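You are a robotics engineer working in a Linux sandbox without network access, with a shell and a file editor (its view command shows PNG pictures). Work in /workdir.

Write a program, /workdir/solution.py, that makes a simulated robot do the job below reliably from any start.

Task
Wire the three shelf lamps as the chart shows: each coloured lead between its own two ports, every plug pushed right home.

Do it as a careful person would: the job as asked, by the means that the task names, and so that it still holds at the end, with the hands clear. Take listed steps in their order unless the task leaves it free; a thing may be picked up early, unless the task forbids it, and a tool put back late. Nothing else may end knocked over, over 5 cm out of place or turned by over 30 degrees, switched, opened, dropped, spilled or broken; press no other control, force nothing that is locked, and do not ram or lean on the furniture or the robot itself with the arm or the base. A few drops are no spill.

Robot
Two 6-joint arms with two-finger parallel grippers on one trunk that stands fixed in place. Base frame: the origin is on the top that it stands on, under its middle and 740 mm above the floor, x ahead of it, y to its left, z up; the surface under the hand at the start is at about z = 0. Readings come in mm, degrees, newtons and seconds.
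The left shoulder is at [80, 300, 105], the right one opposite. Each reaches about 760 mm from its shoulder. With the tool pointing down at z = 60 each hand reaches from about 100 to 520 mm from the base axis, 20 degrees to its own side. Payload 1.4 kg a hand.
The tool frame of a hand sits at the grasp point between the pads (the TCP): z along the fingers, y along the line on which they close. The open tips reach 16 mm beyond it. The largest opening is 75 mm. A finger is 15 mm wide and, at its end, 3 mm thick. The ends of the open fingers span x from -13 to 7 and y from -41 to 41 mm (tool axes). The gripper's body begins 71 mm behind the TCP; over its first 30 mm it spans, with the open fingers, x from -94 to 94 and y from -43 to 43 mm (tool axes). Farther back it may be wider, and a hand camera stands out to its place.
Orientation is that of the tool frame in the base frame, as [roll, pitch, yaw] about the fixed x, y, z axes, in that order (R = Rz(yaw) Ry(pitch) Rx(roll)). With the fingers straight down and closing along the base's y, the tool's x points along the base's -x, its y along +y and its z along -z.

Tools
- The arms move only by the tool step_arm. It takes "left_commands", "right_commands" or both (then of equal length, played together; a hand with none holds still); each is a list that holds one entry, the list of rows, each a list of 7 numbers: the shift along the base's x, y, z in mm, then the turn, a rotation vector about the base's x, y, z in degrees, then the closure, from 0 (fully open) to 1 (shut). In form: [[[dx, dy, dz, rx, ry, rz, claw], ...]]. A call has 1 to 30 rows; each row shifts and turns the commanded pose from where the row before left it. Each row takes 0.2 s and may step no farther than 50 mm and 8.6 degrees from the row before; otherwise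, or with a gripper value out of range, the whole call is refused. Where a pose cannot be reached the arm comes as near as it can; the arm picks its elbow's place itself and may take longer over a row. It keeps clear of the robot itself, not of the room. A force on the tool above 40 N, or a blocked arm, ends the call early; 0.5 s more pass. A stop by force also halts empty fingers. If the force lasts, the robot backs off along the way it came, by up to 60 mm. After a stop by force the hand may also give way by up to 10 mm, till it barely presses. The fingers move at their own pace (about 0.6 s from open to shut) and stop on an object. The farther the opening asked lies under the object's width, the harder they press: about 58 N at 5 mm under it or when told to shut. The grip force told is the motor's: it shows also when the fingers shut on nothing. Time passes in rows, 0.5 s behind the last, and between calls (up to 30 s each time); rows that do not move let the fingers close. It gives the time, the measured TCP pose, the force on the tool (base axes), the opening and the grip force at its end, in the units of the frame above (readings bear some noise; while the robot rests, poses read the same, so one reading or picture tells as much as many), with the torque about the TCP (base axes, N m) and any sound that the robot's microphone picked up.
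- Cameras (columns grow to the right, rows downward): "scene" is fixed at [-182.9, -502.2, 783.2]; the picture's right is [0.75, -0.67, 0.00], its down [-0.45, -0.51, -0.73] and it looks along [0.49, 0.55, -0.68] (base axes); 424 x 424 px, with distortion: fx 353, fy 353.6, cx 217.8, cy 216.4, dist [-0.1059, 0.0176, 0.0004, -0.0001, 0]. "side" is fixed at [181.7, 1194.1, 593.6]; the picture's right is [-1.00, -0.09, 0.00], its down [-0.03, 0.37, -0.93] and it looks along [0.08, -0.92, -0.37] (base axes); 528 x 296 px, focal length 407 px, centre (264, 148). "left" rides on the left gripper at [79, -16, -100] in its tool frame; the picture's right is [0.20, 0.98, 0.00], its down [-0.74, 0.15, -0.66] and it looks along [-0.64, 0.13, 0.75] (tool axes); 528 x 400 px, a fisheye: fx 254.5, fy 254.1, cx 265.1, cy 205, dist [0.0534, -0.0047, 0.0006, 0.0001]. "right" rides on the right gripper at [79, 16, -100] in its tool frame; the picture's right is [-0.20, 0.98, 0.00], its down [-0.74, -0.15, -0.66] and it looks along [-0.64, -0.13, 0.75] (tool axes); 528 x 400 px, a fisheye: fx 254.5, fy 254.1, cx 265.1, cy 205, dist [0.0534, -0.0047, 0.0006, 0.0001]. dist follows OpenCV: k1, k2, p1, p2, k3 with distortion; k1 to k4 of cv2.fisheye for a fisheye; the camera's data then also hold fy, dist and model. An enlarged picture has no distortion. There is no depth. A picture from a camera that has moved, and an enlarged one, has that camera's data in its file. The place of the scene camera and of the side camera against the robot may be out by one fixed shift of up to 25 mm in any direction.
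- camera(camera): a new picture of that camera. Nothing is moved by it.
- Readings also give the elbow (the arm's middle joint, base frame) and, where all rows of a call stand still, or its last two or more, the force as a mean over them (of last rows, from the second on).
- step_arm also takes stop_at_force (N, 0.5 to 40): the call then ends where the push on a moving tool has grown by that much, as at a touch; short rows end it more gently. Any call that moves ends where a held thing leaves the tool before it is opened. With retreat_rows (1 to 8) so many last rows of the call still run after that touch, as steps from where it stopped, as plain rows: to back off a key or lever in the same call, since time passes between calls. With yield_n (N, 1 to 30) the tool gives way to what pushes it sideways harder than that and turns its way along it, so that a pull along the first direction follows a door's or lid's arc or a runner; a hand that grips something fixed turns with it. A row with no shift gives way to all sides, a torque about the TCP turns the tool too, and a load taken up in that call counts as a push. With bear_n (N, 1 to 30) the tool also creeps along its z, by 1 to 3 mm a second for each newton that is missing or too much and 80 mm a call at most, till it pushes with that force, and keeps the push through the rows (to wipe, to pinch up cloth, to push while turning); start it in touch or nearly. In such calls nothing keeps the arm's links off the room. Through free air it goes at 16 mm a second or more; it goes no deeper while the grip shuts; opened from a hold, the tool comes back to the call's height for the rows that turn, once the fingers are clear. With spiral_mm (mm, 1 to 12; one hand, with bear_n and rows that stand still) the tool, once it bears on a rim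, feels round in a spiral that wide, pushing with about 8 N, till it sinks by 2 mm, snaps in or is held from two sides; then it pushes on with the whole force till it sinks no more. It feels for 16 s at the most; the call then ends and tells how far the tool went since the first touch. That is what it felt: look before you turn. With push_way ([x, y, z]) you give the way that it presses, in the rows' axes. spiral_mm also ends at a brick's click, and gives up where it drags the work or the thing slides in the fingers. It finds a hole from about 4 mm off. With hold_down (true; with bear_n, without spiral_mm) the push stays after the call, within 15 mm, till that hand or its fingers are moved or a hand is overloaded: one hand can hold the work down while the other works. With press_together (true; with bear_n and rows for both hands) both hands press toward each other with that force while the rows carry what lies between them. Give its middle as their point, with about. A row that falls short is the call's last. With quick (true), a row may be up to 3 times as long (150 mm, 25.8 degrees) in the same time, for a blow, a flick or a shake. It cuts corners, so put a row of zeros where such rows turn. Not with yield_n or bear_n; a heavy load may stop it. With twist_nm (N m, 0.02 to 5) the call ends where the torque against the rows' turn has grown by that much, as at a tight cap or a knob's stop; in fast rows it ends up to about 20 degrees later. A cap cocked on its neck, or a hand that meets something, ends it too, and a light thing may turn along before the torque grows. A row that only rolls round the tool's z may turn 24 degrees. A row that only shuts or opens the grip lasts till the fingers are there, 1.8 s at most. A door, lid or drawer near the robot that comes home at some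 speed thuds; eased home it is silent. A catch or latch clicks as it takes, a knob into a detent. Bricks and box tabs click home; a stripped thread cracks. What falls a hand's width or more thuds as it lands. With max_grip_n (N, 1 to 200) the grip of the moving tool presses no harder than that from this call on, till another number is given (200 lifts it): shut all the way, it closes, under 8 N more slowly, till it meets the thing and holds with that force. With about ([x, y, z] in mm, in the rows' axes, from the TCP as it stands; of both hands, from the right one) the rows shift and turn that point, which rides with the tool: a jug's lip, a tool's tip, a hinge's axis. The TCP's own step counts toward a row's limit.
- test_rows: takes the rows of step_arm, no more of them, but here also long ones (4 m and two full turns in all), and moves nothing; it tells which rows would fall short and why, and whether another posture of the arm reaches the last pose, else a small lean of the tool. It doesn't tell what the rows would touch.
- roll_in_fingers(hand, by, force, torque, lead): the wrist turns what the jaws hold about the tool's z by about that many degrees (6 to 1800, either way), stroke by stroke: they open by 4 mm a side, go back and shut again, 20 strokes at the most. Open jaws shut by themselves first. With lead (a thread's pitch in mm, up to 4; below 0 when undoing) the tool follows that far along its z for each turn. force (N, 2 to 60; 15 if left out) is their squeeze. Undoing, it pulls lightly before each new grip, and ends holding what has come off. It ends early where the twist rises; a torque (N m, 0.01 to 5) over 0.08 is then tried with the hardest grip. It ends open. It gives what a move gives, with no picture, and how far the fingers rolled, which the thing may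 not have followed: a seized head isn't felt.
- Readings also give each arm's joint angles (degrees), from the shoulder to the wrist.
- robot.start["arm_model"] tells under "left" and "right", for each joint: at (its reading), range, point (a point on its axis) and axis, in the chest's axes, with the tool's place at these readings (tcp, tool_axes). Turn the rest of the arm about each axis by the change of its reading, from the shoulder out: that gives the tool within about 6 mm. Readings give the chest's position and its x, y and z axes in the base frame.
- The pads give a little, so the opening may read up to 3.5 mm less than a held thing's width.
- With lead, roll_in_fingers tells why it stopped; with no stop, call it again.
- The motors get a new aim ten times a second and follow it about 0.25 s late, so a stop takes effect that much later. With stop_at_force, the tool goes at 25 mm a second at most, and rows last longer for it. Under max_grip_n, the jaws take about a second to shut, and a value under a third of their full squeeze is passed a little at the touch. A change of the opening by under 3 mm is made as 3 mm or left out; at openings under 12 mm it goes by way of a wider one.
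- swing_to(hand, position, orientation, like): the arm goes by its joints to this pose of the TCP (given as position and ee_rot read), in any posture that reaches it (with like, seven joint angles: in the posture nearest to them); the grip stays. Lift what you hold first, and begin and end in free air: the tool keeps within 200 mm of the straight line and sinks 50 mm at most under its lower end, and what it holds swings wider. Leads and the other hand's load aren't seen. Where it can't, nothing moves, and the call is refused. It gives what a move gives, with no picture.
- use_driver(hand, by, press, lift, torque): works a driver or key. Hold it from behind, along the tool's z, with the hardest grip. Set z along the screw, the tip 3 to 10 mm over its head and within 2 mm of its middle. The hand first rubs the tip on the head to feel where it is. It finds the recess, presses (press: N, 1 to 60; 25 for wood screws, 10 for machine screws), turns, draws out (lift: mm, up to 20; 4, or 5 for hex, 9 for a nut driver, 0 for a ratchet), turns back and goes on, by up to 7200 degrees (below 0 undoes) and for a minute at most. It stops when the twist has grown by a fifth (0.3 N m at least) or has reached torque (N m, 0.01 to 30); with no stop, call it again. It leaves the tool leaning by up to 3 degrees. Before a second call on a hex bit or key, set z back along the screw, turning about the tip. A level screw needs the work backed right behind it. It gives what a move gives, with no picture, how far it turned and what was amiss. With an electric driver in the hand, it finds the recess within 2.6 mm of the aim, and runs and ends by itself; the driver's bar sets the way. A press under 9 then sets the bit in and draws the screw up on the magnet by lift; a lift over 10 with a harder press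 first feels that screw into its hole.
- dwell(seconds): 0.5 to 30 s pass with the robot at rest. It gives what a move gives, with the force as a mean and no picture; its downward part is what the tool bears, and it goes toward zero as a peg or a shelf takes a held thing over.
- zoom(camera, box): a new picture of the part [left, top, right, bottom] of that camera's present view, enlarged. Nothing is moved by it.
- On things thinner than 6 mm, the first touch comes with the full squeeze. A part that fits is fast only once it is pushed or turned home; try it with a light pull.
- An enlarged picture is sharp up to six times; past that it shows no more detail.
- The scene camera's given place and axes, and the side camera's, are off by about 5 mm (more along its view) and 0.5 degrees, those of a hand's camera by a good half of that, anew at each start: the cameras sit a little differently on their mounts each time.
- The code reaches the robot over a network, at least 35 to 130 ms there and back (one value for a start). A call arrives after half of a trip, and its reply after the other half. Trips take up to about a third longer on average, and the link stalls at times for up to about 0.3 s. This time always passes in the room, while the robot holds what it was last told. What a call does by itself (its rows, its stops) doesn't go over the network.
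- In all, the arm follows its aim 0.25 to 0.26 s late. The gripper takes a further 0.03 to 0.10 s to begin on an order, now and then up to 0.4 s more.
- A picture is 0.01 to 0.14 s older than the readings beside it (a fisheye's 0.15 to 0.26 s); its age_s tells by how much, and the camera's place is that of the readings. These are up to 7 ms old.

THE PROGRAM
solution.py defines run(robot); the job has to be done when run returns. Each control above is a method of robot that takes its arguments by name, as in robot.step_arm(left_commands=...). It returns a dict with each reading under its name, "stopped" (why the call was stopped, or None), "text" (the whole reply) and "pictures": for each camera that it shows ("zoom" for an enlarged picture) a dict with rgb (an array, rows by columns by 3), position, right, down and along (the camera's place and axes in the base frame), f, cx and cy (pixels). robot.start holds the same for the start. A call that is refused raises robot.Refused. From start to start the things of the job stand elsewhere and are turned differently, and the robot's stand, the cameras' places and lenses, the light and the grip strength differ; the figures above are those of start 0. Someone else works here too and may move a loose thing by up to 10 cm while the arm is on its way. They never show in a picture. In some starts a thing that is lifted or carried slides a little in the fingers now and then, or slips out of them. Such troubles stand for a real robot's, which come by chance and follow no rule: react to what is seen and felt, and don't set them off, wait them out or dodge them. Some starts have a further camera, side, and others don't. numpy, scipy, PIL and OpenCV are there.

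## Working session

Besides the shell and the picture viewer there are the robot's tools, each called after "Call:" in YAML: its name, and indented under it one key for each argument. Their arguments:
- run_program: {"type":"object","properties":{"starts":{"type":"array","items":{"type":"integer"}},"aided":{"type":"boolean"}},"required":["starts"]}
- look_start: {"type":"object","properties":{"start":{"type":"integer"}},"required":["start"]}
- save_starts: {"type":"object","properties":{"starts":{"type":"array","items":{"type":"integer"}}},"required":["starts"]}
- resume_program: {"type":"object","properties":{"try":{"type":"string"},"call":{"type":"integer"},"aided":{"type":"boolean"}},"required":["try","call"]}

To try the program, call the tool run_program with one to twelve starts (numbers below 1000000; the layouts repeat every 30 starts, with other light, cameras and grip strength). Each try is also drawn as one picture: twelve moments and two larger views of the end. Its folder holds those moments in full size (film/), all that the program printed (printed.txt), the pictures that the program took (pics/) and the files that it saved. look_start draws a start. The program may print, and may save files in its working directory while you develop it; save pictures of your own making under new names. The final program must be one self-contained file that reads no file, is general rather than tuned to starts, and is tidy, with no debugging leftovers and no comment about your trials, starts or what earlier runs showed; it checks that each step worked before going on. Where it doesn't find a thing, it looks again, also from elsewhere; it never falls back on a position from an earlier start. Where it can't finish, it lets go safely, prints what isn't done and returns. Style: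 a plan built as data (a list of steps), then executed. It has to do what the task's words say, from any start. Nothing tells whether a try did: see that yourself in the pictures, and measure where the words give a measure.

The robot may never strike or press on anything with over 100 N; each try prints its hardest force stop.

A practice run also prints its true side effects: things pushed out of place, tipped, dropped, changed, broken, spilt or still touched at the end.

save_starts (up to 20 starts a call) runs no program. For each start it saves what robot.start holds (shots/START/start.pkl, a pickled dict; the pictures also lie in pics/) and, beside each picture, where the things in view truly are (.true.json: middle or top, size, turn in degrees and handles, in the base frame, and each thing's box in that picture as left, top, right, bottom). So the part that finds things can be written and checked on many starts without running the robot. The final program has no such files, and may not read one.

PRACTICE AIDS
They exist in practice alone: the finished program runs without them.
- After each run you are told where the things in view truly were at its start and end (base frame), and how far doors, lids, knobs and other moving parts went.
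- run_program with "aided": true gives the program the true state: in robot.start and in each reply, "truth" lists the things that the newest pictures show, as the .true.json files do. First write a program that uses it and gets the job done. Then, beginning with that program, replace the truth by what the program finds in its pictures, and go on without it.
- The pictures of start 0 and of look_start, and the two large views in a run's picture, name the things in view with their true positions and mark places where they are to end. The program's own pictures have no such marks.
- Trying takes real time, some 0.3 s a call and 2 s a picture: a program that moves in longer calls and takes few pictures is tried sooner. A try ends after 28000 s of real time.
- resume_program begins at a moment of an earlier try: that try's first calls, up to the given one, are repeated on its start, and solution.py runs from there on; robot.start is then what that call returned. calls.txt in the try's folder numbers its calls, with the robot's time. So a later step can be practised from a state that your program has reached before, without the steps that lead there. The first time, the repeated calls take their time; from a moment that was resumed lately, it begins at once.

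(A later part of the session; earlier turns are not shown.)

```bash
cd /workdir && cat src/d_plug.py src/e_arm.py src/f_room.py
```

```text
# ---------------------------------------------------------------- the plugs
# A plug's frame lies in the middle of its body's front face, with x toward the tip.

BODY, RADIUS, BARREL, SLEEVE = 26.0, 6.4, 10.0, 10.0
AXIS_Z = 6.5
HUES = {"red": (8, 22), "orange": (-49, 17), "yellow": (-88, 19), "blue": (135, 30)}     # against the table
COLOURS = [*HUES, "black"]


class Plug:
    def __init__(self, colour, frame, score):
        self.colour, self.frame, self.score = colour, frame, score

    @property
    def middle(self):
        return middle_of(self.frame)


def lying(place, heading):
    return pose((place[0], place[1], AXIS_Z), turn(Z * heading))


def middle_of(frame):
    return carry(frame, -X * BODY / 2)


def crosses(eye, points, back, front, radius):
    """Whether the rays from the eye through these points meet a cylinder on the plug's axis."""
    rays = points - eye
    slope = rays[:, 1:] / np.where(np.abs(rays[:, :1]) < 1e-6, 1e-6, rays[:, :1])
    x = np.clip(eye[0] - slope @ eye[1:] / (slope ** 2).sum(1), back, front)
    return np.linalg.norm(eye[1:] + (x - eye[0])[:, None] * slope, axis=1) < radius


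def plug_outline(eye):
    """The outline of body and sleeve from this place in the plug's frame, as in board_outline."""
    sideways = unit(np.cross(X, eye))
    toward = np.cross(sideways, X)
    x = np.r_[np.linspace(-1.5, 2 - BODY, 10), -BODY - np.linspace(2, 9, 5)][:, None]
    radius = np.interp(-x, (BODY - 1, BODY, BODY + SLEEVE), (RADIUS, 4.0, 2.8))
    tilt = np.minimum(radius / (eye @ toward), 0.99)
    angles = np.radians(np.arange(0, 360, 12))[:, None]
    radial = np.cos(angles) * sideways + np.sin(angles) * toward
    parts = []
    for sign, end, rounding in ((1, 0, 0.4), (-1, -BODY, 1.0)):
        outward = sign * sideways * np.sqrt(1 - tilt ** 2) + toward * tilt
        parts.append(np.hstack([X * x + radius * outward, X + 0 * x, outward]))
        core, along = X * (end - sign * rounding) + radial * (RADIUS - rounding), np.cross(X, radial)
        outward = unit(np.cross(along, core - eye))
        outward *= np.sign((outward * (radial + sign * X)).sum(1, keepdims=True))
        on_rim = np.minimum((outward * radial).sum(1), sign * outward[:, 0]) >= 0
        parts.append(np.hstack([core + rounding * outward, along, outward])[on_rim])
    points, along, outward = np.split(np.vstack(parts), 3, axis=1)
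    clear = ~np.any([crosses(eye, points + 0.8 * outward, *part) for part in (
        (0.3 - BODY, -0.3, RADIUS), (-BODY - SLEEVE, -BODY, 3.4), (-BODY - 30, -BODY - SLEEVE, 3), (0, BARREL, 3))], 0)
    return points[clear], along[clear], outward[clear]


def tints(rgb):
    """Redness and blueness against green, and brightness, all as logarithms."""
    red, green, blue = np.moveaxis(np.log(rgb + 3), -1, 0)
    return np.stack([1.5 * (red - green), blue - green, green], -1)


def ramp(values, none, full):
    return np.clip((values - none) / (full - none), 0, 1).astype(np.float32)


def table_grid(view, z, pitch):
    """The places in front of the board that the picture shows well enough, and their pixels."""
    eye = view.frame[:3, 3]
    x, y = np.meshgrid(np.arange(-420, -5, pitch), eye[1] + np.arange(-400, 400, pitch))
    places = np.stack([x, y, 0 * x + z], -1)
    pixels = view.project(places)
    good = view.shows(pixels) & (np.abs(y) < 630) & (view.scale(places) > 0.6) & (unit(eye - places)[..., 2] > 0.2)
    return places[good], pixels[good]


def colour_maps(view, table):
    """For each colour of lead, how far every pixel may be of it, and how far it surely is.

    The two differ for black, which is hard to tell from its shadow.
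    """
    tint = tints(cv2.GaussianBlur(view.rgb, (0, 0), 0.8)) - table
    strength, hue = np.hypot(tint[..., 0], tint[..., 1]), np.degrees(np.arctan2(tint[..., 1], tint[..., 0]))
    maps = {colour: np.dstack([ramp(strength, 0.3, 0.6) * ramp(np.abs(wrapped(hue - middle)), width + 5, width - 5)] * 2)
            for colour, (middle, width) in HUES.items()}
    coolness = cv2.GaussianBlur(tint @ np.array([-0.56, 0.83, 0]), (0, 0), 1.0)
    size = 2 * int(12 * view.focal[0] / max(100, 1.2 * view.frame[2, 3])) + 1
    darkness = cv2.morphologyEx(tint[..., 2], cv2.MORPH_BLACKHAT, np.ones((size, size), np.uint8))
    cool = ramp(coolness, 0, 0.1)
    dark = ramp(strength, 0.75, 0.55) * ramp(darkness + 0.25 * cool * ramp(darkness, 0.2, 0.5), 0.55, 0.9)
    maps["black"] = np.dstack([dark * (0.85 + 0.15 * cool), dark * (0.3 + 0.7 * cool)])
    return maps


def table_tint(view):
    _, pixels = table_grid(view, 0, 6)
    tint = tints(view.rgb[tuple(pixels.round().astype(int).T[::-1])])
    return np.median(tint[tint[:, 2] >= np.median(tint[:, 2])], 0)


def likeness(view, image, frame, shifts):
    """How well a plug in this frame, moved by each of these shifts, fills its outline in a colour map."""
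    eye = carry(inverse(frame), view.frame[:3, 3])
    points, _, outward = plug_outline(eye)
    tail, nose = X * np.linspace(-BODY - 3, -BODY - 16, 8)[:, None], X * np.linspace(3, 16, 8)[:, None]
    tail, nose = (line[~crosses(eye, line, -BODY, 0, RADIUS + 1)] for line in (tail, nose))
    probes = np.vstack([points - 1.8 * outward, tail, points + 2.2 * outward, nose])
    inside = np.arange(len(probes)) < len(points) + len(tail)
    pixels = view.project(carry(frame, probes) + shifts[:, None])
    values, seen = view.sample(image, pixels), view.shows(pixels)
    means = [(values[..., k] * seen)[:, part].sum(1) / np.maximum(seen[:, part].sum(1), 0.8 * part.sum())
             for k, part in enumerate((inside, ~inside))]
    return means[0] - means[1]


def find_plugs(view, maps, colours):
    """The plugs of these colours that lie on the table in this picture."""
    places, pixels = table_grid(view, AXIS_Z, 2)
    rows, columns = pixels.round().astype(int).T[::-1]
    found = []
    for colour in colours:
        mask = (cv2.GaussianBlur(maps[colour][..., 0], (0, 0), 1.0) > 0.4).astype(np.uint8)
        depth = cv2.distanceTransform(mask, cv2.DIST_L2, 5)[rows, columns] / view.scale(places)
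        left = np.flatnonzero((depth > 3.6) & (depth < 12))
        for _ in range(12):
            if not len(left):
                break
            seed = places[left[np.abs(depth[left] - 6.5).argmin()]]
            near = np.linalg.norm(places[left] - seed, axis=1) < 24
            shifts, left = places[left[near]] - seed, left[~near]
            trials = []
            for heading in range(0, 360, 10):
                frame = lying(seed, heading) @ pose(X * BODY / 2)
                scores = likeness(view, maps[colour], frame, shifts)
                trials.append((scores.max(), shifted(frame, shifts[scores.argmax()])))
            score, frame = max(trials, key=lambda trial: trial[0])
            whole = carry(frame, [(BARREL, 0, 0), (-BODY - SLEEVE - 6, 0, 0), (-BODY / 2, 0, 0)])
            if score > 0.55 and view.shows(view.project(whole)).all():
                better, _ = fit_plug(view, frame, colour, (2, 2, 0.01, 0.01, 0.01, 5), (1.5, 1.5, 1))
                refit = likeness(view, maps[colour], better, np.zeros((1, 3)))[0]
                found.append(Plug(colour, better if refit > score - 0.08 else frame, max(score, refit)))
    plugs = []
    for plug in sorted(found, key=lambda plug: -plug.score):
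        if all(np.linalg.norm(middle_of(plug.frame) - middle_of(other.frame)) > (20 if other.colour == plug.colour else 9)
               for other in plugs):
            plugs.append(plug)
    return plugs


def refind_plug(view, guess, colour):
    """The frame of a lying plug that is expected close to this one, and how well it shows there."""
    shifts = np.array([(x, y, 0) for x in np.arange(-6, 6.1, 1.5) for y in np.arange(-6, 6.1, 1.5)])
    trials = []
    for angle in (0, -5, 5, -10, 10):
        frame = guess @ pose(-X * BODY / 2, turn(Z * angle)) @ pose(X * BODY / 2)
        scores = likeness(view, view.maps[colour], frame, shifts) - 0.01 * np.linalg.norm(shifts, axis=1) - 0.003 * abs(angle)
        trials.append((scores.max(), shifted(frame, shifts[scores.argmax()])))
    score, frame = max(trials, key=lambda trial: trial[0])
    better, _ = fit_plug(view, frame, colour, (2, 2, 0.01, 0.01, 0.01, 5), (1.5, 1, 0.6))
    refit = likeness(view, view.maps[colour], better, np.zeros((1, 3)))[0]
    return better if refit > score - 0.08 else frame, max(score, refit)


def fit_plug(view, guess, colour, spread, reaches=(4, 2.5, 1.5, 1, 0.6)):
    """The plug's frame from its outline, and the share of the outline that fits."""
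    x, share = np.zeros(6), 0
    image = tints(cv2.GaussianBlur(view.rgb, (0, 0), 0.5 + view.scale(guess[:3, 3]) / 8))
    for reach in reaches:
        plug = guess @ twist(x)
        camera = inverse(plug) @ view.frame
        scale = view.scale(plug[:3, 3])
        inner = view.project(np.array([(along, side, 0) for along in np.linspace(-5, 5 - BODY, 6)
                                       for side in (-3, 0, 3)]), camera)
        points, along, outward = plug_outline(camera[:3, 3])
        pixels, across = view.normals(points, along, outward, camera)
        keep = view.shows(pixels)
        if keep.sum() < 8 or view.shows(inner).sum() < 3:
            return plug, 0
        own = np.median(view.sample(image, inner)[view.shows(inner)], 0)
        unlike = np.linalg.norm((image - own) * [1, 1, 0.6 if colour == "black" else 0.1], axis=2).astype(np.float32)
        points, across = points[keep], across[keep]
        found, strength = view.edges(unlike, pixels[keep], across, max(1.5, reach * scale))
        weight = (strength > 0.02) / (0.15 * scale + 0.3)

        def errors(step):
            return ((view.project(points, inverse(guess @ twist(step)) @ view.frame) - found) * across).sum(1) * weight

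        x, _ = solve(errors, x, spread, outlier=1 + reach)
        share = np.mean((np.abs(errors(x)) < 2) & (weight > 0))
    return guess @ twist(x), share


AROUND = np.stack(np.meshgrid(np.arange(-45, 16), np.arange(-22, 23), -2), -1)[:, :, 0].astype(float)


def cables_around(view, frame, colour):
    """Which of the places AROUND a plug, or on top of it, are taken up by something else of the leads."""
    eye, places = carry(inverse(frame), view.frame[:3, 3]), AROUND.reshape(-1, 3)
    body, tail, barrel = (crosses(eye, places, *part).reshape(AROUND.shape[:2]) for part in (
        (-BODY - 2, 2, RADIUS + 1.5), (-BODY - 30, -BODY, 6), (0, BARREL + 3, 4.5)))
    pixels, taken = view.project(carry(frame, AROUND)), np.zeros(AROUND.shape[:2], np.uint8)
    for other, image in view.maps.items():
        mask = (view.sample(image[..., 1], pixels) > 0.5) & view.shows(pixels)
        mask &= ~(body | tail | barrel) if other == colour else ~barrel if other == "black" else True
        taken |= cv2.morphologyEx(mask.astype(np.uint8), cv2.MORPH_OPEN, np.ones((3, 3), np.uint8))
    return taken > 0


def free_stretches(view, colour, spot):
    """Frames on the cable of this colour where nothing else lies close by, the nearest to a spot first."""
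    x, y = np.meshgrid(spot[0] + np.arange(-160, 100), spot[1] + np.arange(-150, 150))
    pixels = view.project(np.stack([x, y, 0 * x + 2.5], -1))
    masks = {name: cv2.morphologyEx(np.uint8(view.sample(image[..., 1], pixels) > 0.5), cv2.MORPH_OPEN, np.ones((2, 2)))
             for name, image in view.maps.items()}
    own = masks.pop(colour)
    depth = cv2.distanceTransform(own, cv2.DIST_L2, 5)
    others = np.any(list(masks.values()), 0) | (depth > 4.5) | ~view.shows(pixels) | (x > -50)
    room = cv2.distanceTransform(np.uint8(~others), cv2.DIST_L2, 5)
    cost = np.hypot(x - spot[0], y - spot[1]) + 8 * np.maximum(0, 18 - room)
    cost[(depth < 1.5) | (room < 8)] = np.inf
    for _ in range(12):
        best = np.unravel_index(cost.argmin(), cost.shape)
        if np.isinf(cost[best]):
            return
        away = np.hypot(x - x[best], y - y[best])
        points = np.column_stack([x[(away < 10) & (own > 0)], y[(away < 10) & (own > 0)]])
        sizes, axes = np.linalg.eigh(np.cov(points.T))
        cost[away < 12] = np.inf
        if sizes[1] > max(18, 5 * sizes[0]):
            yield lying(points.mean(0), np.degrees(np.arctan2(axes[1, 1], axes[0, 1])))


# ---------------------------------------------------------------- the arms

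FRICTION = np.array([0.4, 1.0, 1.0, 1.15, 0.85, 0.9])           # degrees that a joint trails its aim
STIFFNESS = np.radians([80, 80, 80, 10, 10, 10]) * 1000         # N mm to a degree
TURNING = [0, 1, 3, 4, 5, 6]
DOWN = np.diag([-1.0, 1.0, -1.0])


def leaning(place, heading, lean):
    """The tool's pose with the fingers pointing down, and forward along this heading by the lean."""
    return pose(place, turn(Z * heading) @ turn(-Y * lean) @ DOWN)


class Chain:
    """The kinematics of one arm in the robot's base frame."""

    def __init__(self, model, chest):
        self.rest = np.array(model["at"])[TURNING]
        self.low, self.high = np.array(model["range"])[TURNING].T
        self.points = np.array(model["point"])[TURNING] + chest
        self.axes = unit(np.array(model["axis"])[TURNING])
        self.tool = pose(np.add(model["tcp"], chest), squared_up(np.transpose(model["tool_axes"])))

    def links(self, joints):
        """The tool's pose, and a point on each joint's axis with that axis."""
        frame, pivots, axes = np.eye(4), [], []
        for axis, point, angle in zip(self.axes, self.points, joints - self.rest):
            pivots.append(carry(frame, point))
            axes.append(frame[:3, :3] @ axis)
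            swing = turn(axis * angle)
            frame = frame @ pose(point - swing @ point, swing)
        return frame @ self.tool, np.array(pivots), np.array(axes)

    def forward(self, joints):
        return self.links(joints)[0]

    def slopes(self, joints, point=(0, 0, 0)):
        """The tool's pose, and how a point of it shifts and turns with each joint."""
        tool, pivots, axes = self.links(joints)
        return tool, np.vstack([np.radians(np.cross(axes, carry(tool, point) - pivots)).T, axes.T])

    def inverse(self, goal, joints=None):
        if joints is None:
            out = carry(goal, -166 * Z) - self.points[0]
            bearing = np.degrees(np.arctan2(out[1], out[0]))
            joints = np.array([-bearing, 15, 100, 50, 90, wrapped(heading_of(goal @ pose(axes=turn(Z * 90))) - 90 - bearing)])
        for _ in range(25):
            tool, slopes = self.slopes(joints)
            error = np.r_[goal[:3, 3] - tool[:3, 3], turn_of(goal[:3, :3] @ tool[:3, :3].T)]
            if np.abs(error).max() < 0.005:
                return joints
            step = np.linalg.lstsq(slopes, error, rcond=1e-4)[0]
            joints = joints + step * min(1, 20 / np.abs(step).max())
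        return None

    def margin(self, joints):
        """Degrees left to the nearest limit, or to the stretched elbow."""
        return -np.inf if joints is None else min((joints - self.low).min(), (self.high - joints).min(), joints[2] - 25)


class Arm:
    """One arm with its camera. It learns from its pictures of the board where it truly is."""

    def __init__(self, robot, side):
        self.robot, self.side = robot, side
        self.chain = Chain(robot.start["arm_model"][side], robot.start["chest position"])
        self.read(robot.start)
        self.aim, self.bias = self.chain.forward(self.joints), np.zeros(6)
        self.gap, self.held = 75.0, None
        self.mount = camera_mount(side)
        self.stand, self.errors, self.fixes = np.eye(4), np.zeros(18), []
        self.local, self.local_joints = np.zeros(6), self.joints

    def read(self, reply):
        self.reply = reply  #dbg
        told = np.array(reply[self.side + "_joint angles"])[TURNING]
        axes = Rotation.from_euler("xyz", reply[self.side + "_ee_rot"], degrees=True).as_matrix()
        joints = self.chain.inverse(pose(reply[self.side + "_position"], axes), told)
        self.joints = told if joints is None else joints
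        self.opening = reply[self.side + "_finger_gap"]

    # ---- where the tool truly is

    def base(self, errors=None):
        errors = self.errors if errors is None else errors
        return pose((*errors[:2], 0), turn(Z * errors[2])) @ self.stand

    def modelled(self, joints, errors):
        """The tool's pose with the base's place, joint offsets, sag and a last twist put right."""
        sag = np.r_[0, errors[9:12], 0, 0] * (joints - self.chain.rest) / 100
        return self.base(errors) @ self.chain.forward(joints + errors[3:9] + sag) @ twist(errors[12:])

    def tool(self, joints=None):
        joints = self.joints if joints is None else joints
        fade = np.exp(-0.5 * np.sum(((joints - self.local_joints) / 20) ** 2))
        return self.modelled(joints, self.errors) @ twist(fade * self.local)

    def own_side(self, place, heading, lean):
        """A pose that is given in the base frame for the left arm, mirrored for the right one."""
        sign = 1 if self.side == "left" else -1
        return self.base() @ leaning(np.multiply(place, [1, sign, 1]), heading * sign, lean)

    def joints_for(self, goal, near=None):
        """The joint readings at which the tool truly has this pose, or None if it is out of reach."""
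        back = inverse(self.base())
        joints = self.chain.inverse(back @ goal) if near is None else near
        for _ in range(3):
            if joints is not None:
                joints = self.chain.inverse(back @ goal @ inverse(back @ self.tool(joints)) @ self.chain.forward(joints), joints)
        return joints if self.chain.margin(joints) > 3 else None

    def learn(self, fix):
        slack = np.diag(np.square([0.6, 0.6, 0.6, 0.2, 0.2, 0.2]))
        weight = np.linalg.cholesky(np.linalg.inv(np.linalg.inv(fix.information) + slack)).T
        self.fixes = self.fixes[:6] + self.fixes[6:][-20:] + [(self.joints, inverse(fix.frame), weight)]
        spread = [30, 30, 5] + [2] * 6 + [1.5] * 3 + [1.5] * 3 + [0.5] * 3

        def errors(x):
            return np.concatenate([w @ twist_of(seen @ self.modelled(joints, x) @ self.mount)
                                   for joints, seen, w in self.fixes])

        self.errors, _ = solve(errors, self.errors, spread, outlier=3, rounds=2 if len(self.fixes) > 4 else 6)
        camera = self.modelled(self.joints, self.errors) @ self.mount
        step = np.linalg.solve(fix.information + np.linalg.inv(4 * slack),
                               fix.information @ twist_of(inverse(camera) @ fix.frame))
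        self.local, self.local_joints = twist_of(self.mount @ twist(step) @ inverse(self.mount)), self.joints

    # ---- pictures

    def view(self, picture, margin=1.0):
        view = View(picture, self.tool() @ self.mount)
        gap = self.opening if self.held is None else 2 * RADIUS
        view.hidden = np.maximum(view.hidden, hand_cover(view, self.mount, gap, margin))
        return view

    def look(self):
        self.wide = self.view(self.robot.camera(camera=self.side)["pictures"][self.side])
        return self.wide

    def zoom(self, place, width):
        """An enlarged picture of this many millimetres around a place."""
        frame = self.tool() @ self.mount
        half = np.clip(self.wide.scale(place, frame) * width / 2, 40, 150)
        middle = np.clip(self.wide.project(place, frame), half, self.wide.size - half)
        box = [int(round(k)) for k in (*(middle - half), *(middle + half))]
        return self.view(self.robot.zoom(camera=self.side, box=box)["pictures"]["zoom"], 0.3)

    # ---- moving

    def play(self, aims, gap=None):
        """Send the motors through these joint angles. Gives the robot's replies as text."""
        self.gap = self.gap if gap is None else gap
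        claw = float(np.clip(1 - self.gap / 75, 0, 1))
        rows, aim = [], self.aim
        for goal in (self.chain.forward(joints + self.bias) for joints in aims):
            size = max(np.linalg.norm(goal[:3, 3] - aim[:3, 3]) / 45,
                       np.linalg.norm(turn_of(goal[:3, :3] @ aim[:3, :3].T)) / 8)
            for left in range(int(size) + 1, 0, -1):
                part = blend(aim, goal, 1 / left)
                shift = np.round(part[:3, 3] - aim[:3, 3], 1)
                swing = np.round(turn_of(part[:3, :3] @ aim[:3, :3].T), 1)
                aim = pose(aim[:3, 3] + shift, turn(swing) @ aim[:3, :3])
                rows.append(([*shift.tolist(), *swing.tolist(), claw], aim))
        text = ""
        for first in range(0, len(rows), 30):
            batch = rows[first:first + 30]
            reply = self.robot.step_arm(**{self.side + "_commands": [[row for row, _ in batch]]})
            self.read(reply)
            self.aim, text = batch[-1][1], text + reply["text"]
            trace(self, reply)  #dbg
            if reply["stopped"] or "out of reach" in reply["text"]:
                self.aim, self.bias = self.chain.forward(self.joints), np.zeros(6)
                raise Stopped(f"the {self.side} arm did not get there: {reply['stopped'] or 'out of reach'}", text)
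        return text

    def line(self, joints, goal, step):
        """Joint angles along a straight line of the tool from these angles on, or None."""
        start, path = self.tool(joints), [joints]
        size = max(np.linalg.norm(goal[:3, 3] - start[:3, 3]) / step,
                   np.linalg.norm(turn_of(goal[:3, :3] @ start[:3, :3].T)) / min(7, step / 3))
        for share in np.linspace(0, 1, int(size) + 2)[1:]:
            path.append(self.joints_for(blend(start, goal, share), path[-1]))
            if path[-1] is None:
                return None
        return path[1:]

    def led(self, path):
        """The aims for a path, each joint led ahead by its friction."""
        lead, aims = np.zeros(6), []
        for before, joints in zip([self.joints, *path], path):
            lead = np.clip(lead + 8 * (joints - before), -FRICTION, FRICTION)
            aims.append(joints + 0.8 * lead)
        return aims

    def move(self, goal, step=30, gap=None):
        path = self.line(self.joints, goal, step)
        if path is None:
            raise Trouble(f"the {self.side} arm can't go that way")
        self.play(self.led(path) + path[-1:], gap)

    def settle(self, goal, within=(2.5, 2.5, 0.9), tries=3):
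        """Come to rest at a pose close by. Swinging the aims ever less leaves no friction standing."""
        joints = self.joints_for(goal, self.joints)
        if joints is None:
            raise Trouble(f"the {self.side} arm can't reach there")
        sizes = [*np.repeat([1.3, -1.15, 1.0, -0.85, 0.7, -0.5], 2), 0]
        for _ in range(tries):
            self.play([joints + size * FRICTION * [1, 1, -1, 1, 1, 1] for size in sizes])
            self.bias += 0.6 * np.clip(joints - self.joints, -2, 2)
            if (np.abs(self.tool()[:3, 3] - goal[:3, 3]) < within).all():
                break

    def strain(self, joints, force):
        """How far the aims have to lead to press on the held plug with this force."""
        slopes = self.chain.slopes(joints, self.held[:3, 3])[1][:3]
        return slopes.T @ (force @ self.base()[:3, :3]) * np.degrees(1) / STIFFNESS

    def grip(self, gap):
        self.play([self.joints] * 4, gap)


# ---------------------------------------------------------------- keeping clear

def spaced(corners, pitch):
    """Points along the lines between all of these corners."""
    corners = np.array(corners, float)
    return np.vstack([np.linspace(a, b, int(np.linalg.norm(b - a) / pitch) + 2)
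                      for k, a in enumerate(corners) for b in corners[k + 1:]])


FINGER_SKIN = np.vstack([spaced(FINGER_PARTS[0], 7), spaced(FINGER_PARTS[1], 14),
                         spaced([(-52, 0, -47), (-52, 18, -50), (-94, 0, -66), (-94, 18, -66)], 10)])
HAND_SKIN = np.vstack([spaced([(x, y, z) for x in (-94, 20) for y in (-43, 43) for z in (-71, -101)], 16),
                       spaced([(x, y, z) for x in (60, 97) for y in (-38, 38) for z in (-88, -130)], 16),
                       spaced([(x, y, z) for x in (-35, 35) for y in (-35, 35) for z in (-101, -200)], 25)])
FIXTURES = [(low, high) for low, high, _ in BOXES + [PLANK]] + [
    ((15, 205, 62), (50, 235, 80)), ((85, -700, 0), (400, 700, 400))] + [
    ((12, PORTS[port] - 24, 62), (70, PORTS[port] + 24, 129)) for port in PORTS if "lamp" in port]


def clearance(arm, joints, gap, taken):
    """How far the hand stays from the table, the board, the plugs in it and the robot's own feet."""
    tool, base = arm.tool(joints), arm.base()
    fingers = carry(tool, np.vstack([on_finger(FINGER_SKIN, gap, sign) for sign in (1, -1)]))
    hand = carry(tool, HAND_SKIN)
    points = np.vstack([fingers, hand])
    boxes = FIXTURES + [((-45, PORTS[port] - 7, 25), (0, PORTS[port] + 7, 41)) for port in taken]
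    low, high = np.array(boxes).transpose(1, 0, 2)[:, :, None]
    room = np.linalg.norm(np.maximum(0, np.maximum(low - points, points - high)), axis=2).min()
    feet = carry(base, [(60, 300, 0), (60, -300, 0), (0, 0, 0)])[:, None, :2]
    wrist = carry(base, arm.chain.links(joints)[1][3:5])
    sides = min(points[:, 1].min(), wrist[:, 1].min() - 40) - (PLANK[0][1] - 190)
    return min(room, sides, hand[:, 2].min() - 15, fingers[:, 2].min() + 10,
               np.linalg.norm(points[:, :2] - feet, axis=2).min() - 70)


def stance(arm, tool, gap, taken, room=4):
    """The joint angles for this pose of the tool if it is within reach and clear, else None."""
    joints = arm.joints_for(tool)
    return joints if joints is not None and clearance(arm, joints, gap, taken) > room else None


def route(arm, goal, taken, height=75):
    """A clear way for the tool to a pose: up, across and down."""
    start, end = arm.tool(), arm.joints_for(goal)
    if end is None:
        raise Trouble(f"the {arm.side} arm can't reach there")
    gap = max(arm.gap, arm.opening)
    needed = min(8, *(clearance(arm, joints, gap, taken) - 1.5 for joints in (arm.joints, end)))
    for rise, back in ((0, 0), (0, 40), (30, 0), (30, 60), (60, 30), (-30, 0), (0, 100)):
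        first, last = (shifted(tool, [min(0, -30 - back - tool[0, 3]) * (back > 0), 0, max(0, height + rise - tool[2, 3])])
                       for tool in (start, goal))
        up, over = arm.line(arm.joints, first, 20), arm.joints_for(last, end)
        down = None if up is None or over is None else arm.line(over, goal, 20)
        if down is None:
            continue
        steps = int(max(np.abs(over - up[-1]).max() / 5, np.linalg.norm(first[:3, 3] - last[:3, 3]) / 35)) + 2
        for across in (arm.line(up[-1], last, 35), list(np.linspace(up[-1], over, steps)[1:])):
            if across is not None and np.abs(across[-1] - over).max() < 1 and all(
                    clearance(arm, joints, gap, taken) > needed for joints in up + across + down):
                return up + across + down
    raise Trouble(f"the {arm.side} arm has no clear way")
```

```bash
cd /workdir && cat dev/dbg.py dev/lg.sh dev/ms.py dev/tr.py dev/u.py dev/lay.py; ls runs/017_start0 | head -30; ls runs/017_start0/film
```

```text
import pickle, time as _time
np.set_printoptions(precision=1, suppress=True, linewidth=200)
_S = dict(n=0, t=0, calls=0, truth=None, log=open('log.txt', 'w'))
def note(*a):
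    print(f"{_S['t']:5.0f} c{_S['calls']}", *a, file=_S['log'], flush=True)
    if str(a[0]).startswith('!!'): print(f"{_S['t']:.0f}", *a)
def keep(view, kind, arm, **more):
    _S['n'] += 1; name = f"{_S['n']:03d}{kind}"
    print(f"{_S['t']:5.0f} c{_S['calls']}", '    pic', name, file=_S['log'], flush=True)
    pickle.dump(dict(rgb=view.rgb.astype(np.uint8), f=view.focal[0], fy=view.focal[1], cx=view.centre[0] + .5, cy=view.centre[1] + .5,
                     model='fisheye' if view.fisheye is not None else None, dist=view.fisheye, frame=view.frame, hidden=view.hidden > .5,
                     mount=arm.mount, side=arm.side, gap=arm.opening, held=arm.held, joints=arm.joints, truth=_S['truth'], **more), open(name + '.pkl', 'wb'))
def trace(arm, L):
    _S['t'] = L['time']
    extra = [l for l in L['text'].split('\n') if not l.startswith(('right_', 'chest', 'left_', 'time', 'stops so far')) and 'joints allow' not in l]
    F = L[arm.side + '_contact_force']
    if extra or np.linalg.norm(F) > 14: note('    ~', arm.side[0], arm.tool()[:3, 3], 'F', F, extra or '')
class _Spy:
    def __init__(s, r): s.r = r; s.start = r.start; s.Refused = r.Refused
    def __getattr__(s, k):
        def f(**a):
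            _S['calls'] += 1; L = getattr(s.r, k)(**a)
            if L.get('truth'): _S['truth'] = L['truth']
            return L
        return f
_run = run
def run(robot): _run(_Spy(robot))
# lg.sh RUN_start [pattern]: short log
for d in /workdir/runs/$1; do echo "#### $(basename $d)"; grep -v ' pic ' $d/log.txt | grep -v ' fix \[.*\] 0\.[6-9]' | grep -v "~ [lr] \[.*\] $" | grep -Ev "${2:-ZZZ}" | sed 's/  */ /g; s/\[ /[/g' | cut -c1-170; done
import sys,pickle,glob,cv2,numpy as np
sys.path.insert(0,'/workdir/dev')
from montage import montage
# usage: ms.py cols scale run_start/name ...
cols=int(sys.argv[1]); sc=float(sys.argv[2]); ims=[];names=[]
for a in sys.argv[3:]:
    d,n=a.split('/')
    for nn in n.split(','):
      for f in sorted(glob.glob(f'/workdir/runs/{d}/{nn}*.pkl')):
        p=pickle.load(open(f,'rb')); im=(255*(p['rgb'][...,::-1]/255.)**.7).astype(np.uint8)
        ims.append(im); names.append(f.split('start')[1][:-4])
cv2.imwrite('/workdir/dev/v.png',montage(ims,cols,sc,names))
import sys,pickle,glob,numpy as np
# seated plugs' x over time
for d in sorted(glob.glob('/workdir/runs/'+sys.argv[1])):
    H={}
    for f in sorted(glob.glob(d+'/*.pkl')):
        t=pickle.load(open(f,'rb')).get('truth')
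        if not t: continue
        t=t['things'] if isinstance(t,dict) else t
        for o in t:
            if 'plug' in o['name'] and o['centre'][0]>421 and 30<o['centre'][2]<38:
                k=(o['name'][:3],int(round(o['centre'][1]/20+.25))); v=o['centre'][0]
                if not H.get(k) or H[k][-1][1]!=v: H.setdefault(k,[]).append((f[-8:-4],v))
    print(d)
    for k,h in H.items(): print('  ',k,' '.join(f'{a}:{b:.0f}' for a,b in h[:14]))
import sys,pickle,glob; sys.path.insert(0,'/workdir/dev')
import S
from S import *
from montage import montage
np.set_printoptions(precision=2,suppress=True,linewidth=200)
def ld(run,n):
    p=pickle.load(open(glob.glob(f'/workdir/runs/{run}*/{n}.pkl')[0] if not n.endswith('.pkl') else n,'rb')); v=View(p,p['frame']); v.hidden=p['hidden'].astype(np.float32); v.p=p; return v
def bgr(v,g=.7): return np.ascontiguousarray((255*(v.rgb[...,::-1]/255.)**g).astype(np.uint8))
def dots(im,px,col=(0,255,0),r=1.,sc=1):
    for u in px: cv2.circle(im,tuple(np.clip((u+.5)*sc*16-8,-1e6,1e6).astype(int)),int(16*r),col,-1,cv2.LINE_AA,4)
    return im
def drawplug(im,v,plug,col=(0,255,0),sc=1,r=1.):
    cam=inverse(plug)@v.frame; return dots(im,v.project(plug_outline(cam[:3,3])[0],cam),col,r,sc)
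def show(ims,cols=3,sc=1,names=None): cv2.imwrite('/workdir/dev/v.png',montage(ims,cols,sc,names))
from u import *
import json
BY=[25,-75,125,25,25,25,125,25,-75,-75,-25,-75,-25,-25,-75,-25,25,75,25,25,75,75,75,25,-75,25,25,25,75,25]
COL=dict(red=(0,0,220),blue=(220,80,0),black=(0,0,0),orange=(0,140,255),yellow=(0,210,210))
W={"red": ("power out", "dimmer in"), "blue": ("dimmer out", "splitter in"),"black": ("brass lamp", "splitter 2"),"orange": ("splitter 3", "green lamp"),"yellow": ("splitter 1", "white lamp")}
def layout(s):
    L={}
    for t in json.load(open(f'/workdir/shots/{s}/pics/000_scene.true.json'))['things']:
        c=t['name'].split()[0]
        if 'plug' in t['name']: L.setdefault(c,{}).setdefault('plugs',[]).append(lying((t['centre'][0]-440.5,t['centre'][1]-BY[s]),t['yaw']+90)@pose((13,0,0)))
        elif 'lead' in t['name']: L.setdefault(c,{})['corners']=np.array(t['corners'])[:,:2]-[440.5,BY[s]]
    return L
if __name__=='__main__':
  ims=[]
  for s in range(30):
    k=.36; im=np.full((150,420,3),235,np.uint8); P=lambda p:(int(210-p[1]*k),int(12-p[0]*k))
    for c,ps in W.items():
        for p in ps: cv2.circle(im,P((10,PORTS[p])),4,COL[c],-1)
    for c,d in layout(s).items():
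        if 'corners' in d: cv2.polylines(im,[np.array([P(q) for q in d['corners']])],True,COL[c],1,cv2.LINE_AA)
        for f in d.get('plugs',[]): cv2.line(im,P(carry(f,(10,0,0))),P(carry(f,(-36,0,0))),COL[c],4,cv2.LINE_AA)
    for y in (300,-300): cv2.circle(im,P((-380,y-BY[s])),14,(120,120,120),1)
    cv2.putText(im,str(s),(2,145),0,.5,(0,0,0)); im[-1]=0; im[:,-1]=0; ims.append(im)
  cv2.imwrite('v.png',np.vstack([np.hstack(ims[i:i+3]) for i in range(0,30,3)]))
001m.pkl
002w.pkl
003w.pkl
004w.pkl
005w.pkl
006m.pkl
007w.pkl
008w.pkl
009w.pkl
010w.pkl
011z.pkl
012w.pkl
013t.pkl
014w.pkl
015v.pkl
016g.pkl
017w.pkl
018h.pkl
019w.pkl
020s.pkl
021w.pkl
022t.pkl
023w.pkl
024v.pkl
025g.pkl
026w.pkl
027t.pkl
028w.pkl
029v.pkl
030g.pkl
00_0s.png
01_28s.png
02_70s.png
03_93s.png
04_136s.png
05_176s.png
06_245s.png
07_305s.png
08_425s.png
09_528s.png
10_690s.png
11_735s.png
```

```bash
cd /workdir && ls runs/017_start0/ | grep -v pkl; ls runs/017_start0/film runs/017_start7/film; ls runs/017_start0/pics | head; cat runs/017_start0/printed.txt | head -30; tail -c 2500 runs/017_start0/calls.txt
```

```text
calls.txt
film
film.png
log.txt
pics
printed.txt
solution.py
runs/017_start0/film:
00_0s.png
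01_28s.png
02_70s.png
03_93s.png
04_136s.png
05_176s.png
06_245s.png
07_305s.png
08_425s.png
09_528s.png
10_690s.png
11_735s.png

runs/017_start7/film:
00_0s.png
01_40s.png
02_80s.png
03_116s.png
04_168s.png
05_239s.png
06_301s.png
07_417s.png
08_581s.png
09_720s.png
10_848s.png
11_981s.png
000_left.json
000_left.png
000_right.json
000_right.png
000_scene.json
000_scene.png
000_side.json
000_side.png
003_left.json
003_left.png
384 !!  the black plug has slid too far in the fingers
515 !!  the fingers did not shut on the black plug alone
552 !!  the black plug has slid too far in the fingers
seated 10
m
291 502.2 s step_arm
292 503.8 s step_arm
293 507.1 s step_arm
294 510.3 s step_arm
295 513.5 s step_arm
296 513.6 s zoom
297 515.2 s step_arm
298 516.6 s step_arm
299 518.0 s step_arm
300 521.1 s step_arm
301 521.3 s camera
302 522.1 s zoom
303 525.5 s step_arm
304 525.6 s camera
305 526.1 s zoom
306 527.7 s step_arm
307 529.2 s step_arm
308 532.4 s step_arm
309 535.6 s step_arm
310 538.9 s step_arm
311 539.2 s zoom
312 540.8 s step_arm
313 544.3 s step_arm
314 545.5 s step_arm
315 548.7 s step_arm
316 552.0 s step_arm
317 552.1 s camera
318 552.8 s zoom
319 555.4 s step_arm
320 556.9 s step_arm
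321 558.3 s step_arm
322 559.8 s step_arm
323 562.3 s step_arm
324 562.4 s camera
325 563.8 s zoom
326 567.1 s step_arm
327 570.8 s step_arm
328 570.9 s camera
329 571.5 s zoom
330 572.9 s step_arm
331 574.6 s step_arm
332 577.8 s step_arm
333 581.0 s step_arm
334 584.3 s step_arm
335 584.4 s zoom
336 585.9 s step_arm
337 587.0 s step_arm
338 590.1 s step_arm
339 591.1 s step_arm
340 594.4 s step_arm
341 594.5 s camera
342 595.0 s zoom
343 597.8 s step_arm
344 600.5 s step_arm
345 603.7 s step_arm
346 605.5 s step_arm
347 607.8 s step_arm
348 609.2 s step_arm
349 610.6 s step_arm
350 610.7 s camera
351 611.4 s zoom
352 614.3 s step_arm
353 617.2 s step_arm
354 617.3 s camera
355 620.4 s step_arm
356 620.5 s camera
357 624.3 s step_arm
358 624.4 s camera
359 627.4 s step_arm
360 627.5 s camera
361 630.3 s step_arm
362 633.0 s step_arm
363 633.1 s camera
364 637.3 s step_arm
365 640.4 s step_arm
366 640.5 s camera
367 641.7 s zoom
368 643.4 s step_arm
369 643.5 s camera
370 648.2 s step_arm
371 648.3 s camera
372 650.4 s step_arm
373 653.6 s step_arm
374 656.8 s step_arm
375 660.0 s step_arm
376 661.5 s step_arm
377 663.7 s step_arm
378 665.2 s step_arm
379 666.6 s step_arm
380 669.9 s step_arm
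381 670.0 s camera
382 673.3 s step_arm
383 673.4 s camera
384 676.6 s step_arm
385 676.7 s camera
386 678.1 s zoom
387 681.5 s step_arm
388 685.2 s step_arm
389 685.3 s camera
390 685.9 s zoom
391 687.9 s step_arm
392 689.5 s step_arm
393 692.8 s step_arm
394 696.0 s step_arm
395 699.2 s step_arm
396 699.3 s zoom
397 700.9 s step_arm
398 705.1 s step_arm
399 706.3 s step_arm
400 709.5 s step_arm
401 709.7 s camera
402 710.2 s zoom
403 713.0 s step_arm
404 715.6 s step_arm
405 718.3 s step_arm
406 720.9 s step_arm
407 724.2 s step_arm
408 726.0 s step_arm
409 728.0 s step_arm
410 729.5 s step_arm
411 730.9 s step_arm
412 731.0 s camera
413 731.6 s zoom
414 735.4 s step_arm
```

View /workdir/start0/pics/000_scene.png

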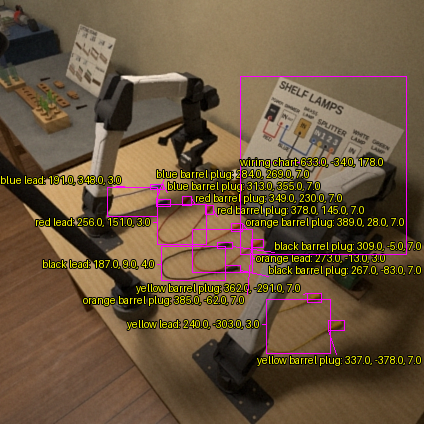

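View /workdir/runs/017_start0/film.png

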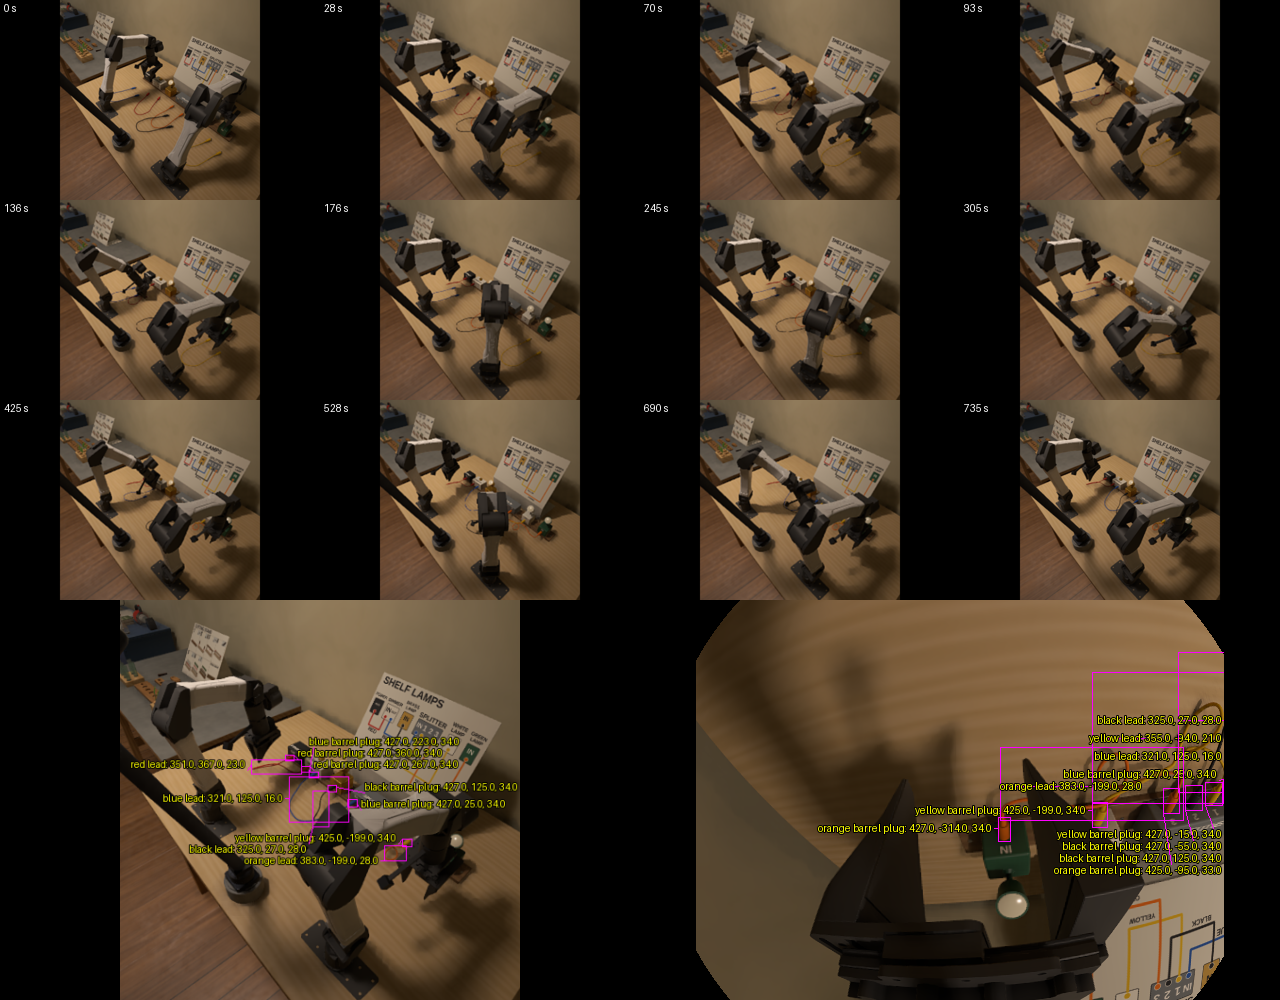

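```bash
cd /workdir && sh dev/lg.sh '017_start0' 'seen| line | push |eased|touch|hold|hover| top ' | head -120
```

```text
#### 017_start0
 0 c0 left board [-443.1 -26.8] 0.94
 7 c2 left mount [-2. 1.8 -5. -0.3 0.2 0.2] 0.8
 20 c10 left errors [-1.6 4.3 0.1 -0.1 0.1 -0.2 -1.3 -1.2 0.8 0.6 0.4 -0.1 0.4 0.8 -1.4 0. -0.2 -0.1]
 22 c11 right board [-433.9 -31.5] 0.79
 28 c13 right mount [-2. -0.8 8.2 0.3 -0.1 -0.4] 0.9
 41 c21 right errors [-4.8 8.5 0. 0.4 0.4 -0.5 0.7 0.7 -3. 1.1 0.4 -0.6 0.1 0.3 -0.8 0.1 -0. -0.2]
 46 c24 chart [(('red', 'red', 'blue', 'black', 'blue', 'yellow', 'black', 'orange', 'yellow', 'orange'), 80)]
 46 c24 == red dimmer in pout:2.5 diin:2.2 diut:7.2 brmp:9.5 spin:9.9 sp 1:3.9 sp 2:9.4 sp 3:2.2 whmp:3.4 grmp:6.2
 52 c28 grasp ('left', (35.0, False, True)) Pinch(along=16, gap=28.0, tips=2.5) 0.0
 70 c37 down [0.6 0.1 -1.1] plug [1.5 0.7 -0.7 0. 0.4 -0.1] 0.98
 71 c38 shut 11.2
 90 c47 ~ l [-21. 243. 46.3] F [2.4, -0.8, -4.1] ['heard: snap', 'stopped in row 6 (left hand): the arm was blocked; the commanded pose is now the measured one']
 93 c51 == red power out pout:0.1 diut:6.1 brmp:4.3 spin:8.7 sp 1:3.9 sp 2:8.2 sp 3:2.2 whmp:3.4 grmp:6.2
 96 c54 grasp ('left', (20, False, False)) Pinch(along=7, gap=20, tips=2.5) 4.5
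 112 c63 down [1.6 0.3 -1.5] plug [-0.4 1.1 -0.3 -0. -0.1 -0.4] 0.74
 114 c64 shut 11.6
 114 c64 lay [-110. 185.] 0.0
 122 c70 grasp ('left', (35.0, False, True)) Pinch(along=13, gap=28.0, tips=2.5) 1.0
 136 c78 down [-0.1 -0.2 -0.2] plug [2.1 1.6 -0.5 -0. 0.7 1.1] 0.83
 137 c79 shut 11.6
 157 c88 ~ l [-19.7 334. 46.9] F [1.2, -1.1, -4.1] ['heard: snap', 'stopped in row 6 (left hand): the arm was blocked; the commanded pose is now the measured one']
 160 c92 == orange splitter 3 diut:3.1 brmp:4.3 spin:7.6 sp 1:3.9 sp 2:8.2 sp 3:2.2 whmp:3.4 grmp:6.2
 166 c96 grasp ('right', (35.0, False, True)) Pinch(along=16, gap=28.0, tips=2.5) 0.0
 182 c105 down [-0.5 1. -0.3] plug [0.4 -1.2 -0.6 -0. 0.2 0.6] 0.89
 184 c106 shut 11.2
 207 c117 ~ r [-22.3 -120.8 46.3] F [0.1, -0.9, -2.4] ['heard: snap', 'stopped in row 6 (right hand): the arm was blocked; the commanded pose is now the measured one']
 210 c121 == yellow white lamp diut:3.1 brmp:3.1 spin:7.6 sp 1:2.7 sp 2:3.0 whmp:2.1 grmp:4.4
 213 c124 grasp ('right', (35.0, False, True)) Pinch(along=16, gap=28.0, tips=2.5) 0.0
 230 c133 down [-0. -0.8 1.1] plug [2.6 -0.5 -1.5 -0. -0.5 0.2] 0.86
 231 c134 shut 11.2
 247 c142 ~ r [-20.6 -226. 48.4] F [1.5, 0.4, -3.2] ['heard: snap', 'stopped in row 6 (right hand): the arm was blocked; the commanded pose is now the measured one']
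 250 c146 == orange green lamp diut:3.1 brmp:3.1 spin:7.6 sp 1:0.7 sp 2:3.0 grmp:-0.6
 254 c149 grasp ('right', (35.0, False, True)) Pinch(along=16, gap=28.0, tips=2.5) 0.0
 268 c157 down [1.9 -1.5 -0.2] plug [-1.2 0.2 0.3 0. -1. 1.1] 0.7
 270 c158 shut 11.6
 295 c169 ~ r [-18.6 -338.2 45.9] F [1.9, -0.1, -3.9] ['heard: snap', 'stopped in row 6 (right hand): the arm was blocked; the commanded pose is now the measured one']
 298 c173 == yellow splitter 1 diut:1.9 brmp:1.9 spin:2.4 sp 1:0.7 sp 2:1.8
 301 c176 grasp ('right', (35.0, False, True)) Pinch(along=16, gap=28.0, tips=2.5) 0.0
 315 c184 down [1.1 0. 0.8] plug [1.9 -0.6 -0.8 -0. -0.1 0.2] 0.93
 317 c185 shut 11.6
 340 c195 ~ r [-18.4 -41.7 48.2] F [0.7, 1.1, 0.1] ['heard: snap', 'stopped in row 6 (right hand): the arm was blocked; the commanded pose is now the measured one']
 344 c199 == black splitter 2 diut:1.9 brmp:1.9 spin:2.4 sp 2:1.8
 350 c204 grasp ('right', (35.0, False, True)) Pinch(along=16, gap=28.0, tips=5.3) 7.1
 355 c206 fix [2.1 1.4 0.2 0.6 -0.3 0.5] 0.53 0
 368 c213 down [1.3 -1.9 1.2] plug [-7.1 1.7 1.7 -0. 0.4 9.8] 0.61
 370 c214 shut 11.6
 370 c214 draw out 19.0
 384 c221 !! the black plug has slid too far in the fingers
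 391 c225 == blue dimmer out diut:1.9 brmp:2.8 spin:2.4 sp 2:4.4
 396 c229 grasp ('left', (35.0, False, True)) Pinch(along=16, gap=28.0, tips=2.5) 0.0
 413 c238 down [1.6 1.2 1. ] plug [-0.4 -0.9 -0.7 -0. 1. 0.1] 0.98
 414 c239 shut 11.2
 433 c248 ~ l [-20.7 199.7 47.4] F [1.4, -0.4, -3.0] ['heard: snap', 'stopped in row 6 (left hand): the arm was blocked; the commanded pose is now the measured one']
 436 c252 == blue splitter in brmp:2.8 spin:0.0 sp 2:4.4
 442 c257 grasp ('left', (35.0, False, True)) Pinch(along=16, gap=28.0, tips=2.5) 0.0
 453 c264 down [2. 2. 0.1] plug [1. 1.1 -1. -0. 0.5 0.5] 0.98
 455 c265 shut 11.6
 484 c278 ~ l [-15.7 2. 48.8] F [-27.0, 4.8, -2.7] ['heard: snap']
 489 c283 == black brass lamp brmp:2.8 sp 2:4.4
 495 c287 grasp ('right', (35.0, False, True)) Pinch(along=16, gap=28.0, tips=2.5) 0.0
 514 c296 down [1.4 20.2 0.8] plug [-0.6 2.4 0. -0. 1.2 12. ] 0.19
 515 c297 shut 0.0
 515 c297 !! the fingers did not shut on the black plug alone
 518 c299 == black splitter 2 brmp:4.8 sp 2:4.4
 521 c302 grasp ('right', (35.0, False, True)) Pinch(along=16, gap=28.0, tips=2.5) 0.0
 539 c311 down [-6. -14.3 -0.3] plug [0.3 -0.1 0.6 -0. -1.3 -2.6] 0.14
 541 c312 shut 11.6
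 552 c318 !! the black plug has slid too far in the fingers
 560 c322 == black brass lamp brmp:10.0 sp 2:12.0
 562 c325 grasp ('left', (35.0, False, True)) Pinch(along=16, gap=28.0, tips=5.3) 6.1
 584 c335 down [0.6 -0.4 1.7] plug [-0.7 -0.6 -0.5 0. 0.7 0.1] 0.8
 586 c336 shut 11.4
 586 c336 draw out 3.0
 606 c346 ~ l [-14.3 101.8 53.1] F [-29.0, 5.3, -0.9] ['heard: snap']
 611 c351 == black splitter 2 sp 2:2.7
 640 c367 grasp ('right', (28.0, False, True)) Pinch(along=19, gap=28.0, tips=5.3) 7.0
 643 c369 drag [-98.9 -78.7] 119.68848432254053 [-54. 44.5 0. ]
 662 c376 shut 5.3
 677 c386 grasp ('left', (35.0, False, True)) Pinch(along=16, gap=28.0, tips=2.5) 0.0
 699 c396 down [-0.1 -0.3 -0.4] plug [3.7 -1.8 0.1 -0. 0.1 -4.7] 0.66
 701 c397 shut 11.2
 726 c408 ~ l [-19.3 -76.7 46. ] F [-27.4, 7.4, -2.0] ['heard: snap']
```

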